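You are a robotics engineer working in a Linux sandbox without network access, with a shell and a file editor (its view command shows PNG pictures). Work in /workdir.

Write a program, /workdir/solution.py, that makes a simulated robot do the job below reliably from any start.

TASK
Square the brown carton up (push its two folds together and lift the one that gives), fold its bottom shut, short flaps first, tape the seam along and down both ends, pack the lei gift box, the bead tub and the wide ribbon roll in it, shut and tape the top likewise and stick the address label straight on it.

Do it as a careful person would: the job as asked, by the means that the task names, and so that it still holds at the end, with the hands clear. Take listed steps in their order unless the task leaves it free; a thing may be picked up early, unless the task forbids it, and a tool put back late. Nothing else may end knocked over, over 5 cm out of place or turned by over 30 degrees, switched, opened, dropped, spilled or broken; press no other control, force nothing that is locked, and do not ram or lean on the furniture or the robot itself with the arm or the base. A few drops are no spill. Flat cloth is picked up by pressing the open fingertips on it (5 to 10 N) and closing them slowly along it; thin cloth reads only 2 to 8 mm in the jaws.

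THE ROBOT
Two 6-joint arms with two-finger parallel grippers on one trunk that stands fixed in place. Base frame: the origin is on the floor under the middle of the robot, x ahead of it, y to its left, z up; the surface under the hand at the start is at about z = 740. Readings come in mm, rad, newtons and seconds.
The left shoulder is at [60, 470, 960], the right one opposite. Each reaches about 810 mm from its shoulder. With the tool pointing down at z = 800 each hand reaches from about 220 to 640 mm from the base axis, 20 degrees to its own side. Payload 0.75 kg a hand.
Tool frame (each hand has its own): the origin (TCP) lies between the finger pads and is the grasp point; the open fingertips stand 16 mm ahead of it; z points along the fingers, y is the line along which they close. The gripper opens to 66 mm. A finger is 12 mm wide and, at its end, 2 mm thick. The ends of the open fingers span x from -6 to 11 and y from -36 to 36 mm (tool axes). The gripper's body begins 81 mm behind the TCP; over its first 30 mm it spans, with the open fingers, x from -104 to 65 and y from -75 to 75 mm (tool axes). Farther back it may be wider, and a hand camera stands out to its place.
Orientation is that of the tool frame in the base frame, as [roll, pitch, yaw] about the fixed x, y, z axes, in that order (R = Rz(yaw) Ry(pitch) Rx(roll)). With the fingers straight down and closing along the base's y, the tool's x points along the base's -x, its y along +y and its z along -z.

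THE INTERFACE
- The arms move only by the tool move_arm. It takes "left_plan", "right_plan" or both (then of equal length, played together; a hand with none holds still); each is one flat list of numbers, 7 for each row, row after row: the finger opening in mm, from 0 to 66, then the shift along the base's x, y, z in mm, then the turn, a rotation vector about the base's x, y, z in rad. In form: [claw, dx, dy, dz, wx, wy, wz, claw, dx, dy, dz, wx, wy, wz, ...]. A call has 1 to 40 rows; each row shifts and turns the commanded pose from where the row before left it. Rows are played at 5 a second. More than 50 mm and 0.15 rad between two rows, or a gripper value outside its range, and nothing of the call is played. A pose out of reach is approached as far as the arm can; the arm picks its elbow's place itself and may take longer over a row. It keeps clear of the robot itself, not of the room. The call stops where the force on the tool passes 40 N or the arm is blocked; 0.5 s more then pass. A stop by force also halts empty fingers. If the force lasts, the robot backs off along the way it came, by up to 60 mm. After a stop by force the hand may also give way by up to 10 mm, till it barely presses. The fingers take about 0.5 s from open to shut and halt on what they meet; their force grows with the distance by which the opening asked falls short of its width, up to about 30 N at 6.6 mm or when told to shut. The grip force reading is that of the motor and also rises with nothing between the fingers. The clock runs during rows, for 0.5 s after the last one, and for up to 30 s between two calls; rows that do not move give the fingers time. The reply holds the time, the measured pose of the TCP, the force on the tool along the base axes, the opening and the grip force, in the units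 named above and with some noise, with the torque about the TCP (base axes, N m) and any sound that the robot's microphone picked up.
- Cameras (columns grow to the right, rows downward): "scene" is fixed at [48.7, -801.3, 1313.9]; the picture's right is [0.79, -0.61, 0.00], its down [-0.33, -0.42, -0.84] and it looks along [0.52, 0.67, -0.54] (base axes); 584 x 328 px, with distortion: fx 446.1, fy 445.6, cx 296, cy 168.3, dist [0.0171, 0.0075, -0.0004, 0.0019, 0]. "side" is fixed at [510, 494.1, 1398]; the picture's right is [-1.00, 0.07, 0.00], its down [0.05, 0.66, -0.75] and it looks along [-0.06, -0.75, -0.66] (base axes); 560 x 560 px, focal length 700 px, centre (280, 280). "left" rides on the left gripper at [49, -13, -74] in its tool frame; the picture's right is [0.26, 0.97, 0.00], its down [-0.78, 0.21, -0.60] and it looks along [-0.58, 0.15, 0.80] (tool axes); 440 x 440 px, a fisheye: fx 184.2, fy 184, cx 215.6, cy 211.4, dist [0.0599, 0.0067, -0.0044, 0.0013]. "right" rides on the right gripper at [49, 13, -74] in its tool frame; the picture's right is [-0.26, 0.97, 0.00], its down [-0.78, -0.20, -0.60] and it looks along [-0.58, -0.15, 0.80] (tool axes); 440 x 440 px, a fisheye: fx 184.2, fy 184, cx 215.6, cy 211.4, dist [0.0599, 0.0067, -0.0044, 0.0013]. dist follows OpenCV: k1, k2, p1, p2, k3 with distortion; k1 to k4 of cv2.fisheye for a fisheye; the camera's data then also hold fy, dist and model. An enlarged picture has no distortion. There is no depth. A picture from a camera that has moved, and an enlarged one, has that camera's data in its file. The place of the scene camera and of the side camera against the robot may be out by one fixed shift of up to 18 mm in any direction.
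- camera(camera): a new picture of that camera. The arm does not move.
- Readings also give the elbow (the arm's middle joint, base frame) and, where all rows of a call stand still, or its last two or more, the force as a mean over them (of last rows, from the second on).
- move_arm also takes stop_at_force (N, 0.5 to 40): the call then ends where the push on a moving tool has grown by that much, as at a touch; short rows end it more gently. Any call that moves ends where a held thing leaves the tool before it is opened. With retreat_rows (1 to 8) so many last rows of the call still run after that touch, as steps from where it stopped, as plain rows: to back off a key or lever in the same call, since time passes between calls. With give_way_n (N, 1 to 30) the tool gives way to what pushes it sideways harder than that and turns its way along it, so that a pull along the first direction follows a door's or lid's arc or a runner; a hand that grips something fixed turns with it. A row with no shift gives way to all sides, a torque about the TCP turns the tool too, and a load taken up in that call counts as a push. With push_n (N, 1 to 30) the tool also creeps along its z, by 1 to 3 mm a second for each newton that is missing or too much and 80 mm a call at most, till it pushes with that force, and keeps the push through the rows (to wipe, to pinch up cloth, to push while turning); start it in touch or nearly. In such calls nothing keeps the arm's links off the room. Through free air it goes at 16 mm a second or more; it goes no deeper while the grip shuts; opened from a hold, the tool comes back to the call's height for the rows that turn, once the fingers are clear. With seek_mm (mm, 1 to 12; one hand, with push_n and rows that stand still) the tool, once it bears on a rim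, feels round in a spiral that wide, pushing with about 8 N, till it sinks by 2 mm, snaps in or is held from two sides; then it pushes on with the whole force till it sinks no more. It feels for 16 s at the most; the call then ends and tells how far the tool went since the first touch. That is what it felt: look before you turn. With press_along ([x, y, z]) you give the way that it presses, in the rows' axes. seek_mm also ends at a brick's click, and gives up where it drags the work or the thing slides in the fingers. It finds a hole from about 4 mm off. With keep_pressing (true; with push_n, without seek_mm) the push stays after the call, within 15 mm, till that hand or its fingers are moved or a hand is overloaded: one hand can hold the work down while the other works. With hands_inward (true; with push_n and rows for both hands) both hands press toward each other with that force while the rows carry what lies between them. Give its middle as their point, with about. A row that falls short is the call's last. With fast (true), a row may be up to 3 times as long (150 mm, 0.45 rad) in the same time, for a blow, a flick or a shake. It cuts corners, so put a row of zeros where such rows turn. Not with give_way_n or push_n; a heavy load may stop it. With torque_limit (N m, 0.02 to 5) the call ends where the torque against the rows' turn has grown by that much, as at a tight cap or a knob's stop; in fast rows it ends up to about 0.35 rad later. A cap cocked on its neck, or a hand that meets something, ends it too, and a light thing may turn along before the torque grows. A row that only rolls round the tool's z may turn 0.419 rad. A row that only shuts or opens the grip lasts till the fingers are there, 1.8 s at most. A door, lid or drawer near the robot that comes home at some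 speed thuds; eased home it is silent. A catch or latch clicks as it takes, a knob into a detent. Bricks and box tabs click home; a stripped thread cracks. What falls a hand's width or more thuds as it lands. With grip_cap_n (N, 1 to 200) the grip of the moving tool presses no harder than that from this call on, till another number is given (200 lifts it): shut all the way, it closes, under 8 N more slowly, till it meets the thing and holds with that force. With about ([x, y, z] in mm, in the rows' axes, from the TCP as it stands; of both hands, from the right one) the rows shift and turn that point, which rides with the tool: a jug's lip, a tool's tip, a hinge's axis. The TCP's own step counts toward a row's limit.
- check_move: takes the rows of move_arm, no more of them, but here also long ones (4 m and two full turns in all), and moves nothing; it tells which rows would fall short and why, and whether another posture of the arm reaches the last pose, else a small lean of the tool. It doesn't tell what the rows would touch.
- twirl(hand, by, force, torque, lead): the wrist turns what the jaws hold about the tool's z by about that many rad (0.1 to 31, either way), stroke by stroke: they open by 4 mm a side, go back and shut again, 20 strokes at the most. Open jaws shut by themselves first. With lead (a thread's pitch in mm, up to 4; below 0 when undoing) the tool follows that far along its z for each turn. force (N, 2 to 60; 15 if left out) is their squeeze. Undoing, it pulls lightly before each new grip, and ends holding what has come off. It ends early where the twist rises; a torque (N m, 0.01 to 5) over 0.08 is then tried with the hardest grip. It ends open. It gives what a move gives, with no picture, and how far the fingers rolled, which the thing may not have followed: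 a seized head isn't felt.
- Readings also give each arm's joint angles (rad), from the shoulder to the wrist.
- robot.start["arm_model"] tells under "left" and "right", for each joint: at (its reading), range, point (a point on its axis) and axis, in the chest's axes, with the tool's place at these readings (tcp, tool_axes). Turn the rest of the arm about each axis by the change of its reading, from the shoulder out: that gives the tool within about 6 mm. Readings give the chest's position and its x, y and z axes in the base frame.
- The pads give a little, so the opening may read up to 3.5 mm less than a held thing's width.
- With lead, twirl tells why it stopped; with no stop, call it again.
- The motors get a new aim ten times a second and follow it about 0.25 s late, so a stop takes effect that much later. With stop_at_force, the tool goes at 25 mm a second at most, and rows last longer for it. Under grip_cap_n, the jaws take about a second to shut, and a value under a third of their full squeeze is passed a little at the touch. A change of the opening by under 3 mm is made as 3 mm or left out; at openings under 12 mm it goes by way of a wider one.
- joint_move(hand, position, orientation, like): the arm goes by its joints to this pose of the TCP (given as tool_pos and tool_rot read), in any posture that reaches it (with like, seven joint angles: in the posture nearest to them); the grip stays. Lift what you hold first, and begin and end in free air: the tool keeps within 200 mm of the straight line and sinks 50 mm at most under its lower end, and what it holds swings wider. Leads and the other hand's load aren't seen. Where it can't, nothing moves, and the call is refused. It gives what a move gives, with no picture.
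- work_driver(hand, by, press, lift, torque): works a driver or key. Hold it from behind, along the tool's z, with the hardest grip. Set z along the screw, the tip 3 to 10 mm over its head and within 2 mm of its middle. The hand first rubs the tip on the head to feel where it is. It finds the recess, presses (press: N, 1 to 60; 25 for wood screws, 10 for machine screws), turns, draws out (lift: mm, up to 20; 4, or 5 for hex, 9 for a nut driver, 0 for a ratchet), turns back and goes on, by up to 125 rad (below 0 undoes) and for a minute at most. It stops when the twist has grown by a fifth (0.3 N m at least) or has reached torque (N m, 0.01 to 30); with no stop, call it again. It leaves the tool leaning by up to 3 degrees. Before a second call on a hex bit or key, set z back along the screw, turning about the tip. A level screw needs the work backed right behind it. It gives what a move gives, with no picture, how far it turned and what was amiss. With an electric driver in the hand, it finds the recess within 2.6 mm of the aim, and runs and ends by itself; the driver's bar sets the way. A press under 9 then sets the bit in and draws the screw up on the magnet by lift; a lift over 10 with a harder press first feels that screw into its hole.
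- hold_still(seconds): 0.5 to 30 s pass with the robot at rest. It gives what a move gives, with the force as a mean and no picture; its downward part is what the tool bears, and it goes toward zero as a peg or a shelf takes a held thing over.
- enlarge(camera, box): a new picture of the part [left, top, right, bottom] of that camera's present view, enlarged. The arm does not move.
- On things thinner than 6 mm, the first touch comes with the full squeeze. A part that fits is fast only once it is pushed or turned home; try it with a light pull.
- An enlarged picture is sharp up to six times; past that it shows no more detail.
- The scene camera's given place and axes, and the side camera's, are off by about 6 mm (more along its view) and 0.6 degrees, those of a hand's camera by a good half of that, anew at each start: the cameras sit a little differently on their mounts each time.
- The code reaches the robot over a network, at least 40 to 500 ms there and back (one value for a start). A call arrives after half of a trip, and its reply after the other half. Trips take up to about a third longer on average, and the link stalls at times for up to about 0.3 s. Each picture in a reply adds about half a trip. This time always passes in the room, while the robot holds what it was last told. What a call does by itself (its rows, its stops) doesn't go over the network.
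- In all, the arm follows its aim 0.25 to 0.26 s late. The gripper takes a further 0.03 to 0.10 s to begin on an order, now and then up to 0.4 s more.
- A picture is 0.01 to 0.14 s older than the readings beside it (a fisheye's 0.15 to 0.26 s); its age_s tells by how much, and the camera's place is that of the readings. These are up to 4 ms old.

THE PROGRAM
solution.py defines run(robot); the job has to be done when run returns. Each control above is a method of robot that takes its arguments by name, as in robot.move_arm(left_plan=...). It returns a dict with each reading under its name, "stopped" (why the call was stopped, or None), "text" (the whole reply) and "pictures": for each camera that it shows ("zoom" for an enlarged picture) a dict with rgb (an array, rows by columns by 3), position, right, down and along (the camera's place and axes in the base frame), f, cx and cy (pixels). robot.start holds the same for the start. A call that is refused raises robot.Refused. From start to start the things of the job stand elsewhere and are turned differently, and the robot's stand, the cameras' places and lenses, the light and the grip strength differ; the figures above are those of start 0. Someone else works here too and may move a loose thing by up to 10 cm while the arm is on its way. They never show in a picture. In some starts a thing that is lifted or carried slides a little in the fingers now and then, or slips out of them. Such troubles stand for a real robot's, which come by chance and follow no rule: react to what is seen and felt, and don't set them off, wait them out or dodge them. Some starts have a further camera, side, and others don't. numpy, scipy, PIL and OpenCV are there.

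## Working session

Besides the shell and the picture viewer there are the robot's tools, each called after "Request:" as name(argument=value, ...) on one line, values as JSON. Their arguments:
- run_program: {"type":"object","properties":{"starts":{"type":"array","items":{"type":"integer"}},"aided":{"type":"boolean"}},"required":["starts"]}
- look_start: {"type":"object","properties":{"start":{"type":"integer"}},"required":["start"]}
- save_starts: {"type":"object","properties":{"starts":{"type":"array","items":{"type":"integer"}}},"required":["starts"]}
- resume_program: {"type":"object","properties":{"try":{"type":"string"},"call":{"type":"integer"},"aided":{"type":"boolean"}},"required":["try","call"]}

Start 0 reads:
time: 0.0
left_tool_pos: [344.8, 72.0, 1019.1]
left_tool_rot: [3.126, -0.009, 3.138]
left_force: [0.0, -0.5, -0.7]
left_torque: [-0.02, 0.05, -0.04]
left_width: 66.1
left_finger_force: 0.0
left_joint angles: [0.949, 0.489, 0.0, 1.009, -0.002, 1.662, 0.946]
left_elbow: [172.9, 313.1, 1197.1]
right_tool_pos: [483.3, -354.3, 989.9]
right_tool_rot: [-3.14, -0.014, 3.141]
right_force: [0.6, 0.7, -0.6]
right_torque: [0.01, -0.01, -0.04]
right_width: 66.1
right_finger_force: 0.1
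right_joint angles: [0.265, 0.297, 0.0, 1.407, 0.002, 1.452, 0.264]
right_elbow: [200.0, -432.0, 1229.2]
chest position: [-0.1, -0.2, 959.9]
chest axes: [[1.0, 0.0, 0.0], [0.0, 1.0, 0.0], [0.0, 0.0, 1.0]]
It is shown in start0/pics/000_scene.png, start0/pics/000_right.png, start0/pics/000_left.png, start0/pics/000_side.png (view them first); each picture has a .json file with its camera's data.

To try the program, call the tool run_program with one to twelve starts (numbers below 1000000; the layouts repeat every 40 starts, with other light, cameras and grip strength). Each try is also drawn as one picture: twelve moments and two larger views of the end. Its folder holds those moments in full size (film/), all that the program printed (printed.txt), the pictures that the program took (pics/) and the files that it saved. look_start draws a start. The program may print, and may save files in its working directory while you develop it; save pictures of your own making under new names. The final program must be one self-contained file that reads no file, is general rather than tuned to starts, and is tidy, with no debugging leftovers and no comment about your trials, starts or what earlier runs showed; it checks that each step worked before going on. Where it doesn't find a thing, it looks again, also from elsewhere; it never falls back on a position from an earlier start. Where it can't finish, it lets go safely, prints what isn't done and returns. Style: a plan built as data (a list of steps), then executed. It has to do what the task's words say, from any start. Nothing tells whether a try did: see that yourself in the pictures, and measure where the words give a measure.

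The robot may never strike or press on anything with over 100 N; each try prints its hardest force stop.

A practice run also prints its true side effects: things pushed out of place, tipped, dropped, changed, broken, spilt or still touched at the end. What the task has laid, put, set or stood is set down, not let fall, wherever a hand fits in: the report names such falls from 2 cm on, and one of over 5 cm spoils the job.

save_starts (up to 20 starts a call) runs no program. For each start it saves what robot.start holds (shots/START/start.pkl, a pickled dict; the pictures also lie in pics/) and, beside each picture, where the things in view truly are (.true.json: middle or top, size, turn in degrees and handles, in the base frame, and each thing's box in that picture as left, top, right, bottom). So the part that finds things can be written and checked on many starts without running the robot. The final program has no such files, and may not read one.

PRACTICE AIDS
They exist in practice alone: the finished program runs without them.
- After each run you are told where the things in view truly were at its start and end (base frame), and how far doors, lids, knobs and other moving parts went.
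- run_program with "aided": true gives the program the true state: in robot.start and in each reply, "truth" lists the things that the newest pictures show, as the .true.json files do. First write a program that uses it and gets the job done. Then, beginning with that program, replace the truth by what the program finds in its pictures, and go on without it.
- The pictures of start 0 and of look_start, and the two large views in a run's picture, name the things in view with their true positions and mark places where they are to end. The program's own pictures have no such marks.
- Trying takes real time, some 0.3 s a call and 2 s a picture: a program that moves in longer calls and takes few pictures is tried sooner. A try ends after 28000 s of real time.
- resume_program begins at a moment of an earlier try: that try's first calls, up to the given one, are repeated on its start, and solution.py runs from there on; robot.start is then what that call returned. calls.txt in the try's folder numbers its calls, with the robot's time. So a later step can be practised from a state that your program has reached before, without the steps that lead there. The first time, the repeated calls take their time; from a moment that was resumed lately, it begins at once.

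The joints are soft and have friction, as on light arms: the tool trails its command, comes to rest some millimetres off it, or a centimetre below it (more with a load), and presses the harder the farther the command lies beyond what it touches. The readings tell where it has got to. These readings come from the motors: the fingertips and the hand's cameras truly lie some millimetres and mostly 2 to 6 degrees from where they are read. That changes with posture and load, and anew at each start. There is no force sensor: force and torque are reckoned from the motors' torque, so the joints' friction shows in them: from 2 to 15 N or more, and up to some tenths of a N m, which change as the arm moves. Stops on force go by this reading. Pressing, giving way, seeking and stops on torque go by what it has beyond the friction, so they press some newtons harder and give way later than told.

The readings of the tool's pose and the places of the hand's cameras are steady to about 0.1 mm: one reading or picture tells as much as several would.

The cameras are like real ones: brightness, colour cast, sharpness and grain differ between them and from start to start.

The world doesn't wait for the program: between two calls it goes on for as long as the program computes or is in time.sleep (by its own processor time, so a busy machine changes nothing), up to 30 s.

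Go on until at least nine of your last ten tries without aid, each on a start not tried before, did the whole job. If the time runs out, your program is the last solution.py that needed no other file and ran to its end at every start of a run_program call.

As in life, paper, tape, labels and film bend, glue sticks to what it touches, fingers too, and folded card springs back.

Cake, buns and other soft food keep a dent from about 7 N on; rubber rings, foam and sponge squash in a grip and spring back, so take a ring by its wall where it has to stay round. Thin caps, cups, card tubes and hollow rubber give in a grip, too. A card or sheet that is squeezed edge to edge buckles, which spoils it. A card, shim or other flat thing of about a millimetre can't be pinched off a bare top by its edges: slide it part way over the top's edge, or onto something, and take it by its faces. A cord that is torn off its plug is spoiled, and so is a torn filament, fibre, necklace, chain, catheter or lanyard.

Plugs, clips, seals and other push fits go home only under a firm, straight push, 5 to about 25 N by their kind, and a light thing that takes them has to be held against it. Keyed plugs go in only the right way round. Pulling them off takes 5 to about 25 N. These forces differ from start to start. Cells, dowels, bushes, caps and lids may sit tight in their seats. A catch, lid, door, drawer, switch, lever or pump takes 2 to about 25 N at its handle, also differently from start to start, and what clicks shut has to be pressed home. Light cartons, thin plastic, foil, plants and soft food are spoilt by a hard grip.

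```bash
cd /workdir; ls -laR . | head -50; nproc; free -g; python3 -c "import sys; print(sys.version)"
```

```text
.:
total 16
drwxr-xr-x  4 agent agent 4096 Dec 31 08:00 .
drwxr-xr-x 22 root  root  4096 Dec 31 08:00 ..
drwxr-xr-x  2 agent agent 4096 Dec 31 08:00 pics
drwxr-xr-x  3 agent agent 4096 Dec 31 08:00 start0

./pics:
total 8
drwxr-xr-x 2 agent agent 4096 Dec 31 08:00 .
drwxr-xr-x 4 agent agent 4096 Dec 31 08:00 ..

./start0:
total 12
drwxr-xr-x 3 agent agent 4096 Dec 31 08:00 .
drwxr-xr-x 4 agent agent 4096 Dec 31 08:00 ..
drwxr-xr-x 2 agent agent 4096 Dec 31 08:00 pics

./start0/pics:
total 1408
drwxr-xr-x 2 agent agent   4096 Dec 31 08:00 .
drwxr-xr-x 3 agent agent   4096 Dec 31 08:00 ..
-rw-r--r-- 1 agent agent    270 Jan  1  1970 000_left.json
-rw-r--r-- 1 agent agent 276483 Jan  1  1970 000_left.png
-rw-r--r-- 1 agent agent    274 Jan  1  1970 000_right.json
-rw-r--r-- 1 agent agent 278865 Jan  1  1970 000_right.png
-rw-r--r-- 1 agent agent    271 Jan  1  1970 000_scene.json
-rw-r--r-- 1 agent agent 312247 Jan  1  1970 000_scene.png
-rw-r--r-- 1 agent agent    196 Jan  1  1970 000_side.json
-rw-r--r-- 1 agent agent 538474 Jan  1  1970 000_side.png
2
               total        used        free      shared  buff/cache   available
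Mem:               3           0           3           0           0           3
Swap:              0           0           0
3.13.15 (main, Aug  5 2026, 12:25:43) [GCC 15.3.0]
```

View /workdir/start0/pics/000_scene.png

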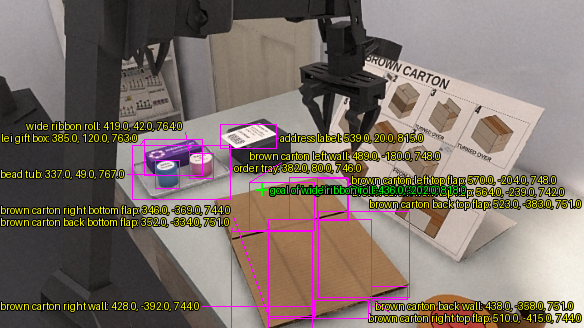

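View /workdir/start0/pics/000_side.png

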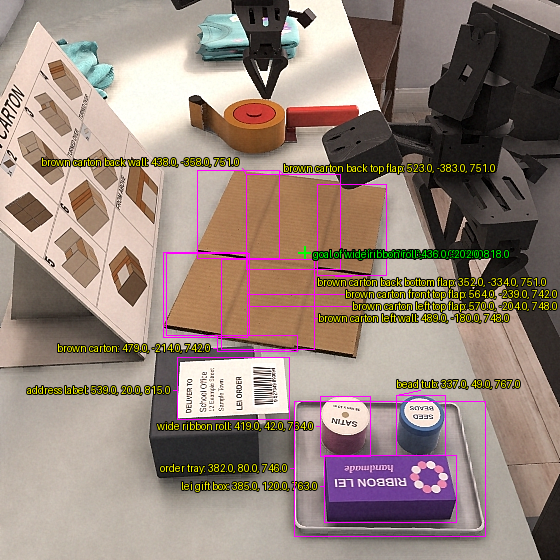

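View /workdir/start0/pics/000_left.png

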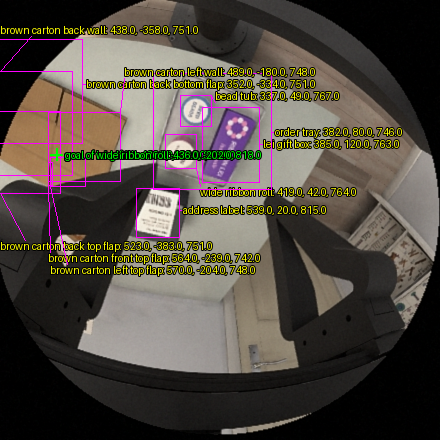

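View /workdir/start0/pics/000_right.png

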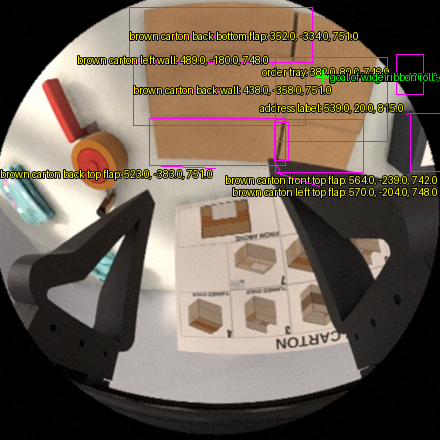

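Request:
save_starts(starts=[0,1,2,3,4,5,6,7,8,9,10,11,12,13,14,15,16,17,18,19])

```text
shots/0: start.pkl, pics/000_scene.true.json, pics/000_right.true.json, pics/000_left.true.json, pics/000_side.true.json
shots/1: start.pkl, pics/000_scene.true.json, pics/000_right.true.json, pics/000_left.true.json, pics/000_side.true.json
shots/2: start.pkl, pics/000_scene.true.json, pics/000_right.true.json, pics/000_left.true.json, pics/000_side.true.json
shots/3: start.pkl, pics/000_scene.true.json, pics/000_right.true.json, pics/000_left.true.json, pics/000_side.true.json
shots/4: start.pkl, pics/000_scene.true.json, pics/000_right.true.json, pics/000_left.true.json, pics/000_side.true.json
shots/5: start.pkl, pics/000_scene.true.json, pics/000_right.true.json, pics/000_left.true.json, pics/000_side.true.json
shots/6: start.pkl, pics/000_scene.true.json, pics/000_right.true.json, pics/000_left.true.json, pics/000_side.true.json
shots/7: start.pkl, pics/000_scene.true.json, pics/000_right.true.json, pics/000_left.true.json, pics/000_side.true.json
shots/8: start.pkl, pics/000_scene.true.json, pics/000_right.true.json, pics/000_left.true.json, pics/000_side.true.json
shots/9: start.pkl, pics/000_scene.true.json, pics/000_right.true.json, pics/000_left.true.json, pics/000_side.true.json
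shots/10: start.pkl, pics/000_scene.true.json, pics/000_right.true.json, pics/000_left.true.json, pics/000_side.true.json
shots/11: start.pkl, pics/000_scene.true.json, pics/000_right.true.json, pics/000_left.true.json, pics/000_side.true.json
shots/12: start.pkl, pics/000_scene.true.json, pics/000_right.true.json, pics/000_left.true.json, pics/000_side.true.json
shots/13: start.pkl, pics/000_scene.true.json, pics/000_right.true.json, pics/000_left.true.json, pics/000_side.true.json
shots/14: start.pkl, pics/000_scene.true.json, pics/000_right.true.json, pics/000_left.true.json, pics/000_side.true.json
shots/15: start.pkl, pics/000_scene.true.json, pics/000_right.true.json, pics/000_left.true.json, pics/000_side.true.json
shots/16: start.pkl, pics/000_scene.true.json, pics/000_right.true.json, pics/000_left.true.json, pics/000_side.true.json
shots/17: start.pkl, pics/000_scene.true.json, pics/000_right.true.json, pics/000_left.true.json, pics/000_side.true.json
shots/18: start.pkl, pics/000_scene.true.json, pics/000_right.true.json, pics/000_left.true.json, pics/000_side.true.json
shots/19: start.pkl, pics/000_scene.true.json, pics/000_right.true.json, pics/000_left.true.json, pics/000_side.true.json
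```

```bash
cd /workdir; cat start0/pics/*.json; ls -R shots | head -40
```

```text
{"position": [296.5, 58.8, 1094.1], "right": [-0.253, 0.9674, 0.0162], "down": [0.7811, 0.1943, 0.5933], "along": [0.5707, 0.1628, -0.8049], "f": 184.2, "cx": 215.6, "cy": 211.4, "fy": 184.0, "dist": [0.0599, 0.0067, -0.0044, 0.0013], "model": "fisheye", "age_s": 0.231}{"position": [436.5, -342.0, 1064.5], "right": [0.2555, 0.9668, -0.0062], "down": [0.7844, -0.2035, 0.586], "along": [0.5653, -0.1546, -0.8103], "f": 184.2, "cx": 215.6, "cy": 211.4, "fy": 184.0, "dist": [0.0599, 0.0067, -0.0044, 0.0013], "model": "fisheye", "age_s": 0.222}{"position": [48.7, -801.3, 1313.9], "right": [0.7907, -0.6122, 0.0], "down": [-0.328, -0.4237, -0.8443], "along": [0.5169, 0.6676, -0.5358], "f": 446.1, "cx": 296.0, "cy": 168.3, "fy": 445.6, "dist": [0.0171, 0.0075, -0.0004, 0.0019, 0], "model": "radial", "age_s": 0.1}{"position": [510.0, 494.1, 1398.0], "right": [-0.9972, 0.0743, 0.0], "down": [0.0492, 0.6609, -0.7489], "along": [-0.0556, -0.7468, -0.6627], "f": 700.4, "cx": 280.0, "cy": 280.0, "age_s": 0.036}shots:
0
1
10
11
12
13
14
15
16
17
18
19
2
3
4
5
6
7
8
9

shots/0:
pics
start.pkl

shots/0/pics:
000_left.json
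000_left.png
000_left.true.json
000_right.json
000_right.png
000_right.true.json
000_scene.json
000_scene.png
000_scene.true.json
000_side.json
000_side.png
000_side.true.json
```

Request:
save_starts(starts=[20,21,22,23,24,25,26,27,28,29,30,31,32,33,34,35,36,37,38,39])

```text
shots/20: start.pkl, pics/000_scene.true.json, pics/000_right.true.json, pics/000_left.true.json, pics/000_side.true.json
shots/21: start.pkl, pics/000_scene.true.json, pics/000_right.true.json, pics/000_left.true.json, pics/000_side.true.json
shots/22: start.pkl, pics/000_scene.true.json, pics/000_right.true.json, pics/000_left.true.json, pics/000_side.true.json
shots/23: start.pkl, pics/000_scene.true.json, pics/000_right.true.json, pics/000_left.true.json, pics/000_side.true.json
shots/24: start.pkl, pics/000_scene.true.json, pics/000_right.true.json, pics/000_left.true.json, pics/000_side.true.json
shots/25: start.pkl, pics/000_scene.true.json, pics/000_right.true.json, pics/000_left.true.json, pics/000_side.true.json
shots/26: start.pkl, pics/000_scene.true.json, pics/000_right.true.json, pics/000_left.true.json, pics/000_side.true.json
shots/27: start.pkl, pics/000_scene.true.json, pics/000_right.true.json, pics/000_left.true.json, pics/000_side.true.json
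shots/28: start.pkl, pics/000_scene.true.json, pics/000_right.true.json, pics/000_left.true.json, pics/000_side.true.json
shots/29: start.pkl, pics/000_scene.true.json, pics/000_right.true.json, pics/000_left.true.json, pics/000_side.true.json
shots/30: start.pkl, pics/000_scene.true.json, pics/000_right.true.json, pics/000_left.true.json, pics/000_side.true.json
shots/31: start.pkl, pics/000_scene.true.json, pics/000_right.true.json, pics/000_left.true.json, pics/000_side.true.json
shots/32: start.pkl, pics/000_scene.true.json, pics/000_right.true.json, pics/000_left.true.json, pics/000_side.true.json
shots/33: start.pkl, pics/000_scene.true.json, pics/000_right.true.json, pics/000_left.true.json, pics/000_side.true.json
shots/34: start.pkl, pics/000_scene.true.json, pics/000_right.true.json, pics/000_left.true.json, pics/000_side.true.json
shots/35: start.pkl, pics/000_scene.true.json, pics/000_right.true.json, pics/000_left.true.json, pics/000_side.true.json
shots/36: start.pkl, pics/000_scene.true.json, pics/000_right.true.json, pics/000_left.true.json, pics/000_side.true.json
shots/37: start.pkl, pics/000_scene.true.json, pics/000_right.true.json, pics/000_left.true.json, pics/000_side.true.json
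shots/38: start.pkl, pics/000_scene.true.json, pics/000_right.true.json, pics/000_left.true.json, pics/000_side.true.json
shots/39: start.pkl, pics/000_scene.true.json, pics/000_right.true.json, pics/000_left.true.json, pics/000_side.true.json
```

```bash
cd /workdir; python3 -c "
import json,pickle
for c in ['scene','side','right','left']:
    print(c)
    d=json.load(open(f'shots/0/pics/000_{c}.true.json'))
    if isinstance(d,dict):
        for k,v in d.items(): 
            print(k)
            if isinstance(v,list):
                for x in v: print('  ',x)
            else: print(v)
    else:
        for x in d: print(x)
s=pickle.load(open('shots/0/start.pkl','rb'))
for k,v in s.items():
    if k!='pictures': print(k,v)
for k,v in s['pictures'].items():
    print(k,{a:b for a,b in v.items() if a!='rgb'})
"
```

```text
scene
time_s
0.0
things
   {'name': 'brown carton', 'centre': [479.0, -214.0, 742.0], 'size': [220.0, 101.0, 4.0], 'yaw': -106.0, 'tilt': 0, 'foot_top_z': [740.0, 743.0]}
   {'name': 'lei gift box', 'centre': [385.0, 120.0, 763.0], 'size': [125.0, 52.0, 38.0], 'yaw': -3.0, 'tilt': 0, 'foot_top_z': [744.0, 782.0], 'box': [144, 139, 202, 175]}
   {'name': 'brown carton inside', 'top': [436.0, -202.0, 818.0], 'size': [208.0, 138.0], 'yaw': -106.0}
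   {'name': 'bead tub', 'centre': [337.0, 49.0, 767.0], 'size': [48.0, 48.0, 46.0], 'yaw': -5.0, 'tilt': 0, 'foot_top_z': [744.0, 790.0], 'box': [155, 160, 179, 188]}
   {'name': 'wide ribbon roll', 'centre': [419.0, 42.0, 764.0], 'size': [52.0, 52.0, 40.0], 'yaw': -15.0, 'tilt': 0, 'foot_top_z': [744.0, 784.0], 'box': [189, 153, 213, 178]}
   {'name': 'address label', 'centre': [539.0, 20.0, 815.0], 'size': [76.0, 114.0, 0.0], 'yaw': -90.0, 'tilt': 0, 'foot_top_z': [814.0, 816.0], 'box': [220, 124, 276, 148]}
   {'name': 'brown carton back top flap', 'centre': [523.0, -383.0, 751.0], 'handles': [[552.0, -391.0, 751.0]], 'moves': 'turns', 'axis': [0.28, 0.96, 0.0], 'pivot': [486.0, -372.0, 751.0], 'now': 0.0, 'shut_open': [90.0, 0.0], 'box': [318, 211, 409, 297]}
   {'name': 'brown carton back wall', 'centre': [438.0, -358.0, 751.0], 'moves': 'turns', 'axis': [-0.96, 0.28, 0.0], 'pivot': [407.0, -464.0, 749.0], 'now': 178.0, 'shut_open': [90.0, 0.0], 'box': [268, 219, 371, 318]}
   {'name': 'brown carton right top flap', 'centre': [510.0, -415.0, 744.0], 'handles': [[538.0, -424.0, 744.0]], 'moves': 'turns', 'axis': [-0.28, -0.96, 0.03], 'pivot': [473.0, -405.0, 744.0], 'now': -0.0, 'shut_open': [90.0, 0.0], 'box': [371, 286, 407, 299]}
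   {'name': 'brown carton right wall', 'centre': [428.0, -392.0, 744.0], 'moves': 'turns', 'axis': [-0.96, 0.28, 0.0], 'pivot': [449.0, -320.0, 743.0], 'now': 2.0, 'shut_open': [90.0, 0.0], 'box': [314, 300, 368, 318]}
   {'name': 'brown carton back bottom flap', 'centre': [352.0, -334.0, 751.0], 'handles': [[314.0, -360.0, 751.0]], 'moves': 'turns', 'axis': [-0.28, -0.96, 0.0], 'pivot': [389.0, -344.0, 751.0], 'now': 0.0, 'shut_open': [90.0, 0.0], 'box': [231, 231, 312, 330]}
   {'name': 'order tray', 'centre': [382.0, 80.0, 746.0], 'size': [190.0, 160.0, 12.0], 'yaw': -5.0, 'tilt': 0, 'foot_top_z': [740.0, 752.0], 'box': [132, 145, 230, 199]}
   {'name': 'brown carton right bottom flap', 'centre': [346.0, -369.0, 744.0], 'handles': [[324.0, -337.0, 744.0]], 'moves': 'turns', 'axis': [0.28, 0.96, -0.03], 'pivot': [383.0, -379.0, 744.0], 'now': -0.0, 'shut_open': [90.0, 0.0], 'box': [268, 316, 312, 331]}
   {'name': 'brown carton front top flap', 'centre': [564.0, -239.0, 742.0], 'handles': [[593.0, -247.0, 742.0]], 'moves': 'turns', 'axis': [-0.28, -0.96, 0.0], 'pivot': [528.0, -228.0, 742.0], 'now': 0.0, 'shut_open': [90.0, 0.0], 'box': [317, 178, 348, 220]}
   {'name': 'brown carton left top flap', 'centre': [570.0, -204.0, 748.0], 'handles': [[599.0, -212.0, 748.0]], 'moves': 'turns', 'axis': [0.28, 0.96, -0.03], 'pivot': [534.0, -193.0, 748.0], 'now': 0.0, 'shut_open': [90.0, 0.0], 'box': [289, 177, 347, 219]}
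   {'name': 'brown carton left wall', 'centre': [489.0, -180.0, 748.0], 'moves': 'turns', 'axis': [-0.96, 0.28, 0.0], 'pivot': [468.0, -252.0, 749.0], 'now': 2.0, 'shut_open': [90.0, 0.0], 'box': [249, 182, 314, 230]}
side
time_s
0.0
things
   {'name': 'brown carton', 'centre': [479.0, -214.0, 742.0], 'size': [220.0, 101.0, 4.0], 'yaw': -106.0, 'tilt': 0, 'foot_top_z': [740.0, 743.0], 'box': [217, 335, 297, 351]}
   {'name': 'lei gift box', 'centre': [385.0, 120.0, 763.0], 'size': [125.0, 52.0, 38.0], 'yaw': -3.0, 'tilt': 0, 'foot_top_z': [744.0, 782.0], 'box': [324, 455, 456, 522]}
   {'name': 'brown carton inside', 'top': [436.0, -202.0, 818.0], 'size': [208.0, 138.0], 'yaw': -106.0}
   {'name': 'bead tub', 'centre': [337.0, 49.0, 767.0], 'size': [48.0, 48.0, 46.0], 'yaw': -5.0, 'tilt': 0, 'foot_top_z': [744.0, 790.0], 'box': [396, 395, 445, 455]}
   {'name': 'wide ribbon roll', 'centre': [419.0, 42.0, 764.0], 'size': [52.0, 52.0, 40.0], 'yaw': -15.0, 'tilt': 0, 'foot_top_z': [744.0, 784.0], 'box': [320, 396, 370, 456]}
   {'name': 'address label', 'centre': [539.0, 20.0, 815.0], 'size': [76.0, 114.0, 0.0], 'yaw': -90.0, 'tilt': 0, 'foot_top_z': [814.0, 816.0], 'box': [177, 357, 289, 419]}
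   {'name': 'brown carton back top flap', 'centre': [523.0, -383.0, 751.0], 'handles': [[552.0, -391.0, 751.0]], 'moves': 'turns', 'axis': [0.28, 0.96, 0.0], 'pivot': [486.0, -372.0, 751.0], 'now': 0.0, 'shut_open': [90.0, 0.0], 'box': [197, 170, 279, 258]}
   {'name': 'brown carton back wall', 'centre': [438.0, -358.0, 751.0], 'moves': 'turns', 'axis': [-0.96, 0.28, 0.0], 'pivot': [407.0, -464.0, 749.0], 'now': 178.0, 'shut_open': [90.0, 0.0], 'box': [246, 174, 340, 269]}
   {'name': 'brown carton right top flap', 'centre': [510.0, -415.0, 744.0], 'handles': [[538.0, -424.0, 744.0]], 'moves': 'turns', 'axis': [-0.28, -0.96, 0.03], 'pivot': [473.0, -405.0, 744.0], 'now': -0.0, 'shut_open': [90.0, 0.0]}
   {'name': 'brown carton right wall', 'centre': [428.0, -392.0, 744.0], 'moves': 'turns', 'axis': [-0.96, 0.28, 0.0], 'pivot': [449.0, -320.0, 743.0], 'now': 2.0, 'shut_open': [90.0, 0.0]}
   {'name': 'brown carton back bottom flap', 'centre': [352.0, -334.0, 751.0], 'handles': [[314.0, -360.0, 751.0]], 'moves': 'turns', 'axis': [-0.28, -0.96, 0.0], 'pivot': [389.0, -344.0, 751.0], 'now': 0.0, 'shut_open': [90.0, 0.0], 'box': [317, 184, 386, 275]}
   {'name': 'order tray', 'centre': [382.0, 80.0, 746.0], 'size': [190.0, 160.0, 12.0], 'yaw': -5.0, 'tilt': 0, 'foot_top_z': [740.0, 752.0], 'box': [294, 401, 485, 536]}
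   {'name': 'brown carton right bottom flap', 'centre': [346.0, -369.0, 744.0], 'handles': [[324.0, -337.0, 744.0]], 'moves': 'turns', 'axis': [0.28, 0.96, -0.03], 'pivot': [383.0, -379.0, 744.0], 'now': -0.0, 'shut_open': [90.0, 0.0]}
   {'name': 'brown carton front top flap', 'centre': [564.0, -239.0, 742.0], 'handles': [[593.0, -247.0, 742.0]], 'moves': 'turns', 'axis': [-0.28, -0.96, 0.0], 'pivot': [528.0, -228.0, 742.0], 'now': 0.0, 'shut_open': [90.0, 0.0], 'box': [163, 252, 247, 337]}
   {'name': 'brown carton left top flap', 'centre': [570.0, -204.0, 748.0], 'handles': [[599.0, -212.0, 748.0]], 'moves': 'turns', 'axis': [0.28, 0.96, -0.03], 'pivot': [534.0, -193.0, 748.0], 'now': 0.0, 'shut_open': [90.0, 0.0], 'box': [166, 253, 249, 335]}
   {'name': 'brown carton left wall', 'centre': [489.0, -180.0, 748.0], 'moves': 'turns', 'axis': [-0.96, 0.28, 0.0], 'pivot': [468.0, -252.0, 749.0], 'now': 2.0, 'shut_open': [90.0, 0.0], 'box': [221, 259, 314, 349]}
right
time_s
0.0
things
   {'name': 'brown carton', 'centre': [479.0, -214.0, 742.0], 'size': [220.0, 101.0, 4.0], 'yaw': -106.0, 'tilt': 0, 'foot_top_z': [740.0, 743.0]}
   {'name': 'lei gift box', 'centre': [385.0, 120.0, 763.0], 'size': [125.0, 52.0, 38.0], 'yaw': -3.0, 'tilt': 0, 'foot_top_z': [744.0, 782.0]}
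   {'name': 'brown carton inside', 'top': [436.0, -202.0, 818.0], 'size': [208.0, 138.0], 'yaw': -106.0}
   {'name': 'bead tub', 'centre': [337.0, 49.0, 767.0], 'size': [48.0, 48.0, 46.0], 'yaw': -5.0, 'tilt': 0, 'foot_top_z': [744.0, 790.0]}
   {'name': 'wide ribbon roll', 'centre': [419.0, 42.0, 764.0], 'size': [52.0, 52.0, 40.0], 'yaw': -15.0, 'tilt': 0, 'foot_top_z': [744.0, 784.0]}
   {'name': 'address label', 'centre': [539.0, 20.0, 815.0], 'size': [76.0, 114.0, 0.0], 'yaw': -90.0, 'tilt': 0, 'foot_top_z': [814.0, 816.0], 'box': [410, 113, 440, 171]}
   {'name': 'brown carton back top flap', 'centre': [523.0, -383.0, 751.0], 'handles': [[552.0, -391.0, 751.0]], 'moves': 'turns', 'axis': [0.28, 0.96, 0.0], 'pivot': [486.0, -372.0, 751.0], 'now': 0.0, 'shut_open': [90.0, 0.0], 'box': [149, 118, 285, 165]}
   {'name': 'brown carton back wall', 'centre': [438.0, -358.0, 751.0], 'moves': 'turns', 'axis': [-0.96, 0.28, 0.0], 'pivot': [407.0, -464.0, 749.0], 'now': 178.0, 'shut_open': [90.0, 0.0], 'box': [133, 57, 305, 125]}
   {'name': 'brown carton right top flap', 'centre': [510.0, -415.0, 744.0], 'handles': [[538.0, -424.0, 744.0]], 'moves': 'turns', 'axis': [-0.28, -0.96, 0.03], 'pivot': [473.0, -405.0, 744.0], 'now': -0.0, 'shut_open': [90.0, 0.0]}
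   {'name': 'brown carton right wall', 'centre': [428.0, -392.0, 744.0], 'moves': 'turns', 'axis': [-0.96, 0.28, 0.0], 'pivot': [449.0, -320.0, 743.0], 'now': 2.0, 'shut_open': [90.0, 0.0]}
   {'name': 'brown carton back bottom flap', 'centre': [352.0, -334.0, 751.0], 'handles': [[314.0, -360.0, 751.0]], 'moves': 'turns', 'axis': [-0.28, -0.96, 0.0], 'pivot': [389.0, -344.0, 751.0], 'now': 0.0, 'shut_open': [90.0, 0.0], 'box': [129, 7, 312, 62]}
   {'name': 'order tray', 'centre': [382.0, 80.0, 746.0], 'size': [190.0, 160.0, 12.0], 'yaw': -5.0, 'tilt': 0, 'foot_top_z': [740.0, 752.0], 'box': [396, 54, 423, 94]}
   {'name': 'brown carton right bottom flap', 'centre': [346.0, -369.0, 744.0], 'handles': [[324.0, -337.0, 744.0]], 'moves': 'turns', 'axis': [0.28, 0.96, -0.03], 'pivot': [383.0, -379.0, 744.0], 'now': -0.0, 'shut_open': [90.0, 0.0]}
   {'name': 'brown carton front top flap', 'centre': [564.0, -239.0, 742.0], 'handles': [[593.0, -247.0, 742.0]], 'moves': 'turns', 'axis': [-0.28, -0.96, 0.0], 'pivot': [528.0, -228.0, 742.0], 'now': 0.0, 'shut_open': [90.0, 0.0], 'box': [274, 122, 288, 160]}
   {'name': 'brown carton left top flap', 'centre': [570.0, -204.0, 748.0], 'handles': [[599.0, -212.0, 748.0]], 'moves': 'turns', 'axis': [0.28, 0.96, -0.03], 'pivot': [534.0, -193.0, 748.0], 'now': 0.0, 'shut_open': [90.0, 0.0], 'box': [275, 119, 363, 172]}
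   {'name': 'brown carton left wall', 'centre': [489.0, -180.0, 748.0], 'moves': 'turns', 'axis': [-0.96, 0.28, 0.0], 'pivot': [468.0, -252.0, 749.0], 'now': 2.0, 'shut_open': [90.0, 0.0], 'box': [275, 57, 387, 141]}
left
time_s
0.0
things
   {'name': 'brown carton', 'centre': [479.0, -214.0, 742.0], 'size': [220.0, 101.0, 4.0], 'yaw': -106.0, 'tilt': 0, 'foot_top_z': [740.0, 743.0]}
   {'name': 'lei gift box', 'centre': [385.0, 120.0, 763.0], 'size': [125.0, 52.0, 38.0], 'yaw': -3.0, 'tilt': 0, 'foot_top_z': [744.0, 782.0], 'box': [202, 107, 259, 182]}
   {'name': 'brown carton inside', 'top': [436.0, -202.0, 818.0], 'size': [208.0, 138.0], 'yaw': -106.0}
   {'name': 'bead tub', 'centre': [337.0, 49.0, 767.0], 'size': [48.0, 48.0, 46.0], 'yaw': -5.0, 'tilt': 0, 'foot_top_z': [744.0, 790.0], 'box': [180, 95, 211, 126]}
   {'name': 'wide ribbon roll', 'centre': [419.0, 42.0, 764.0], 'size': [52.0, 52.0, 40.0], 'yaw': -15.0, 'tilt': 0, 'foot_top_z': [744.0, 784.0], 'box': [165, 134, 196, 168]}
   {'name': 'address label', 'centre': [539.0, 20.0, 815.0], 'size': [76.0, 114.0, 0.0], 'yaw': -90.0, 'tilt': 0, 'foot_top_z': [814.0, 816.0], 'box': [136, 188, 179, 237]}
   {'name': 'brown carton back top flap', 'centre': [523.0, -383.0, 751.0], 'handles': [[552.0, -391.0, 751.0]], 'moves': 'turns', 'axis': [0.28, 0.96, 0.0], 'pivot': [486.0, -372.0, 751.0], 'now': 0.0, 'shut_open': [90.0, 0.0], 'box': [-10, 111, 60, 193]}
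   {'name': 'brown carton back wall', 'centre': [438.0, -358.0, 751.0], 'moves': 'turns', 'axis': [-0.96, 0.28, 0.0], 'pivot': [407.0, -464.0, 749.0], 'now': 178.0, 'shut_open': [90.0, 0.0], 'box': [-9, 71, 72, 175]}
   {'name': 'brown carton right top flap', 'centre': [510.0, -415.0, 744.0], 'handles': [[538.0, -424.0, 744.0]], 'moves': 'turns', 'axis': [-0.28, -0.96, 0.03], 'pivot': [473.0, -405.0, 744.0], 'now': -0.0, 'shut_open': [90.0, 0.0]}
   {'name': 'brown carton right wall', 'centre': [428.0, -392.0, 744.0], 'moves': 'turns', 'axis': [-0.96, 0.28, 0.0], 'pivot': [449.0, -320.0, 743.0], 'now': 2.0, 'shut_open': [90.0, 0.0]}
   {'name': 'brown carton back bottom flap', 'centre': [352.0, -334.0, 751.0], 'handles': [[314.0, -360.0, 751.0]], 'moves': 'turns', 'axis': [-0.28, -0.96, 0.0], 'pivot': [389.0, -344.0, 751.0], 'now': 0.0, 'shut_open': [90.0, 0.0], 'box': [-4, 39, 82, 143]}
   {'name': 'order tray', 'centre': [382.0, 80.0, 746.0], 'size': [190.0, 160.0, 12.0], 'yaw': -5.0, 'tilt': 0, 'foot_top_z': [740.0, 752.0], 'box': [153, 73, 271, 189]}
   {'name': 'brown carton right bottom flap', 'centre': [346.0, -369.0, 744.0], 'handles': [[324.0, -337.0, 744.0]], 'moves': 'turns', 'axis': [0.28, 0.96, -0.03], 'pivot': [383.0, -379.0, 744.0], 'now': -0.0, 'shut_open': [90.0, 0.0]}
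   {'name': 'brown carton front top flap', 'centre': [564.0, -239.0, 742.0], 'handles': [[593.0, -247.0, 742.0]], 'moves': 'turns', 'axis': [-0.28, -0.96, 0.0], 'pivot': [528.0, -228.0, 742.0], 'now': 0.0, 'shut_open': [90.0, 0.0], 'box': [48, 162, 52, 185]}
   {'name': 'brown carton left top flap', 'centre': [570.0, -204.0, 748.0], 'handles': [[599.0, -212.0, 748.0]], 'moves': 'turns', 'axis': [0.28, 0.96, -0.03], 'pivot': [534.0, -193.0, 748.0], 'now': 0.0, 'shut_open': [90.0, 0.0], 'box': [50, 157, 85, 186]}
   {'name': 'brown carton left wall', 'centre': [489.0, -180.0, 748.0], 'moves': 'turns', 'axis': [-0.96, 0.28, 0.0], 'pivot': [468.0, -252.0, 749.0], 'now': 2.0, 'shut_open': [90.0, 0.0], 'box': [48, 112, 120, 181]}
stopped None
text time: 0.0
left_tool_pos: [344.8, 72.0, 1019.1]
left_tool_rot: [3.126, -0.009, 3.138]
left_force: [0.0, -0.5, -0.7]
left_torque: [-0.02, 0.05, -0.04]
left_width: 66.1
left_finger_force: 0.0
left_joint angles: [0.949, 0.489, 0.0, 1.009, -0.002, 1.662, 0.946]
left_elbow: [172.9, 313.1, 1197.1]
right_tool_pos: [483.3, -354.3, 989.9]
right_tool_rot: [-3.14, -0.014, 3.141]
right_force: [0.6, 0.7, -0.6]
right_torque: [0.01, -0.01, -0.04]
right_width: 66.1
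right_finger_force: 0.1
right_joint angles: [0.265, 0.297, 0.0, 1.407, 0.002, 1.452, 0.264]
right_elbow: [200.0, -432.0, 1229.2]
chest position: [-0.1, -0.2, 959.9]
chest axes: [[1.0, 0.0, 0.0], [0.0, 1.0, 0.0], [0.0, 0.0, 1.0]]
time 0.0
left_tool_pos [344.8, 72.0, 1019.1]
left_tool_rot [3.126, -0.009, 3.138]
left_force [0.0, -0.5, -0.7]
left_torque [-0.02, 0.05, -0.04]
left_width 66.1
left_finger_force 0.0
left_joint angles [0.949, 0.489, 0.0, 1.009, -0.002, 1.662, 0.946]
left_elbow [172.9, 313.1, 1197.1]
right_tool_pos [483.3, -354.3, 989.9]
right_tool_rot [-3.14, -0.014, 3.141]
right_force [0.6, 0.7, -0.6]
right_torque [0.01, -0.01, -0.04]
right_width 66.1
right_finger_force 0.1
right_joint angles [0.265, 0.297, 0.0, 1.407, 0.002, 1.452, 0.264]
right_elbow [200.0, -432.0, 1229.2]
chest position [-0.1, -0.2, 959.9]
chest axes [[1.0, 0.0, 0.0], [0.0, 1.0, 0.0], [0.0, 0.0, 1.0]]
arm_model {'left': {'at': [0.95016, 0.48939, 0.0, 1.00828, -0.00105, 1.66173, 0.94597], 'range': [[-3.05433, 3.05433], [-1.81514, 1.22173], [0.0, 0.0], [0.03491, 3.10669], [-3.05433, 3.05433], [-1.8326, 2.19911], [-3.05433, 3.05433]], 'point': [[60.0, 470.0, -48.0], [60.0, 470.0, 0.0], [60.0, 470.0, 0.0], [172.6, 312.5, 236.8], [288.6, 150.3, 251.4], [346.6, 69.1, 258.7], [345.6, 70.7, 154.0]], 'axis': [[0.0, 0.0, -1.0], [0.8135, 0.5816, 0.0], [0.0, 0.0, 0.0], [0.8135, 0.5816, 0.0], [-0.5801, 0.8113, -0.073], [0.8134, 0.5817, 0.0011], [0.0095, -0.0151, 0.9998]], 'slides': [False, False, False, False, False, False, False], 'tcp': [344.8, 72.2, 59.0], 'tool_axes': [[-1.0, 0.0032, 0.0087], [0.0033, 0.9999, 0.0151], [-0.0087, 0.0151, -0.9998]]}, 'right': {'at': [0.26581, 0.2974, 0.0, 1.40691, 0.00227, 1.45281, 0.26407], 'range': [[-3.05433, 3.05433], [-1.81514, 1.22173], [0.0, 0.0], [0.03491, 3.10669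], [-3.05433, 3.05433], [-1.8326, 2.19911], [-3.05433, 3.05433]], 'point': [[60.0, -470.0, -48.0], [60.0, -470.0, 0.0], [60.0, -470.0, 0.0], [199.8, -432.0, 269.4], [391.0, -379.9, 242.8], [486.7, -353.9, 229.5], [485.0, -354.1, 124.7]], 'axis': [[0.0, 0.0, 1.0], [-0.2626, 0.9649, 0.0], [0.0, 0.0, 0.0], [-0.2626, 0.9649, 0.0], [0.9563, 0.2603, -0.133], [-0.2623, 0.965, 0.0022], [-0.0156, -0.0019, -0.9999]], 'slides': [False, False, False, False, False, False, False], 'tcp': [483.6, -354.3, 29.8], 'tool_axes': [[-0.9999, -0.0006, 0.0148], [-0.0007, 1.0, -0.0019], [-0.0148, -0.0019, -0.9999]]}}
scene {'position': array([  48.7, -801.3, 1313.9]), 'right': array([ 0.7907, -0.6122,  0.    ]), 'down': array([-0.328 , -0.4237, -0.8443]), 'along': array([ 0.5169,  0.6676, -0.5358]), 'f': 446.1, 'cx': 296.0, 'cy': 168.3, 'fy': 445.6, 'dist': array([ 0.0171,  0.0075, -0.0004,  0.0019,  0.    ]), 'model': 'radial', 'age_s': 0.1}
right {'position': array([ 436.5, -342. , 1064.5]), 'right': array([ 0.2555,  0.9668, -0.0062]), 'down': array([ 0.7844, -0.2035,  0.586 ]), 'along': array([ 0.5653, -0.1546, -0.8103]), 'f': 184.2, 'cx': 215.6, 'cy': 211.4, 'fy': 184.0, 'dist': array([ 0.0599,  0.0067, -0.0044,  0.0013]), 'model': 'fisheye', 'age_s': 0.222}
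left {'position': array([ 296.5,   58.8, 1094.1]), 'right': array([-0.253 ,  0.9674,  0.0162]), 'down': array([0.7811, 0.1943, 0.5933]), 'along': array([ 0.5707,  0.1628, -0.8049]), 'f': 184.2, 'cx': 215.6, 'cy': 211.4, 'fy': 184.0, 'dist': array([ 0.0599,  0.0067, -0.0044,  0.0013]), 'model': 'fisheye', 'age_s': 0.231}
side {'position': array([ 510. ,  494.1, 1398. ]), 'right': array([-0.9972,  0.0743,  0.    ]), 'down': array([ 0.0492,  0.6609, -0.7489]), 'along': array([-0.0556, -0.7468, -0.6627]), 'f': 700.4, 'cx': 280.0, 'cy': 280.0, 'age_s': 0.036}
```

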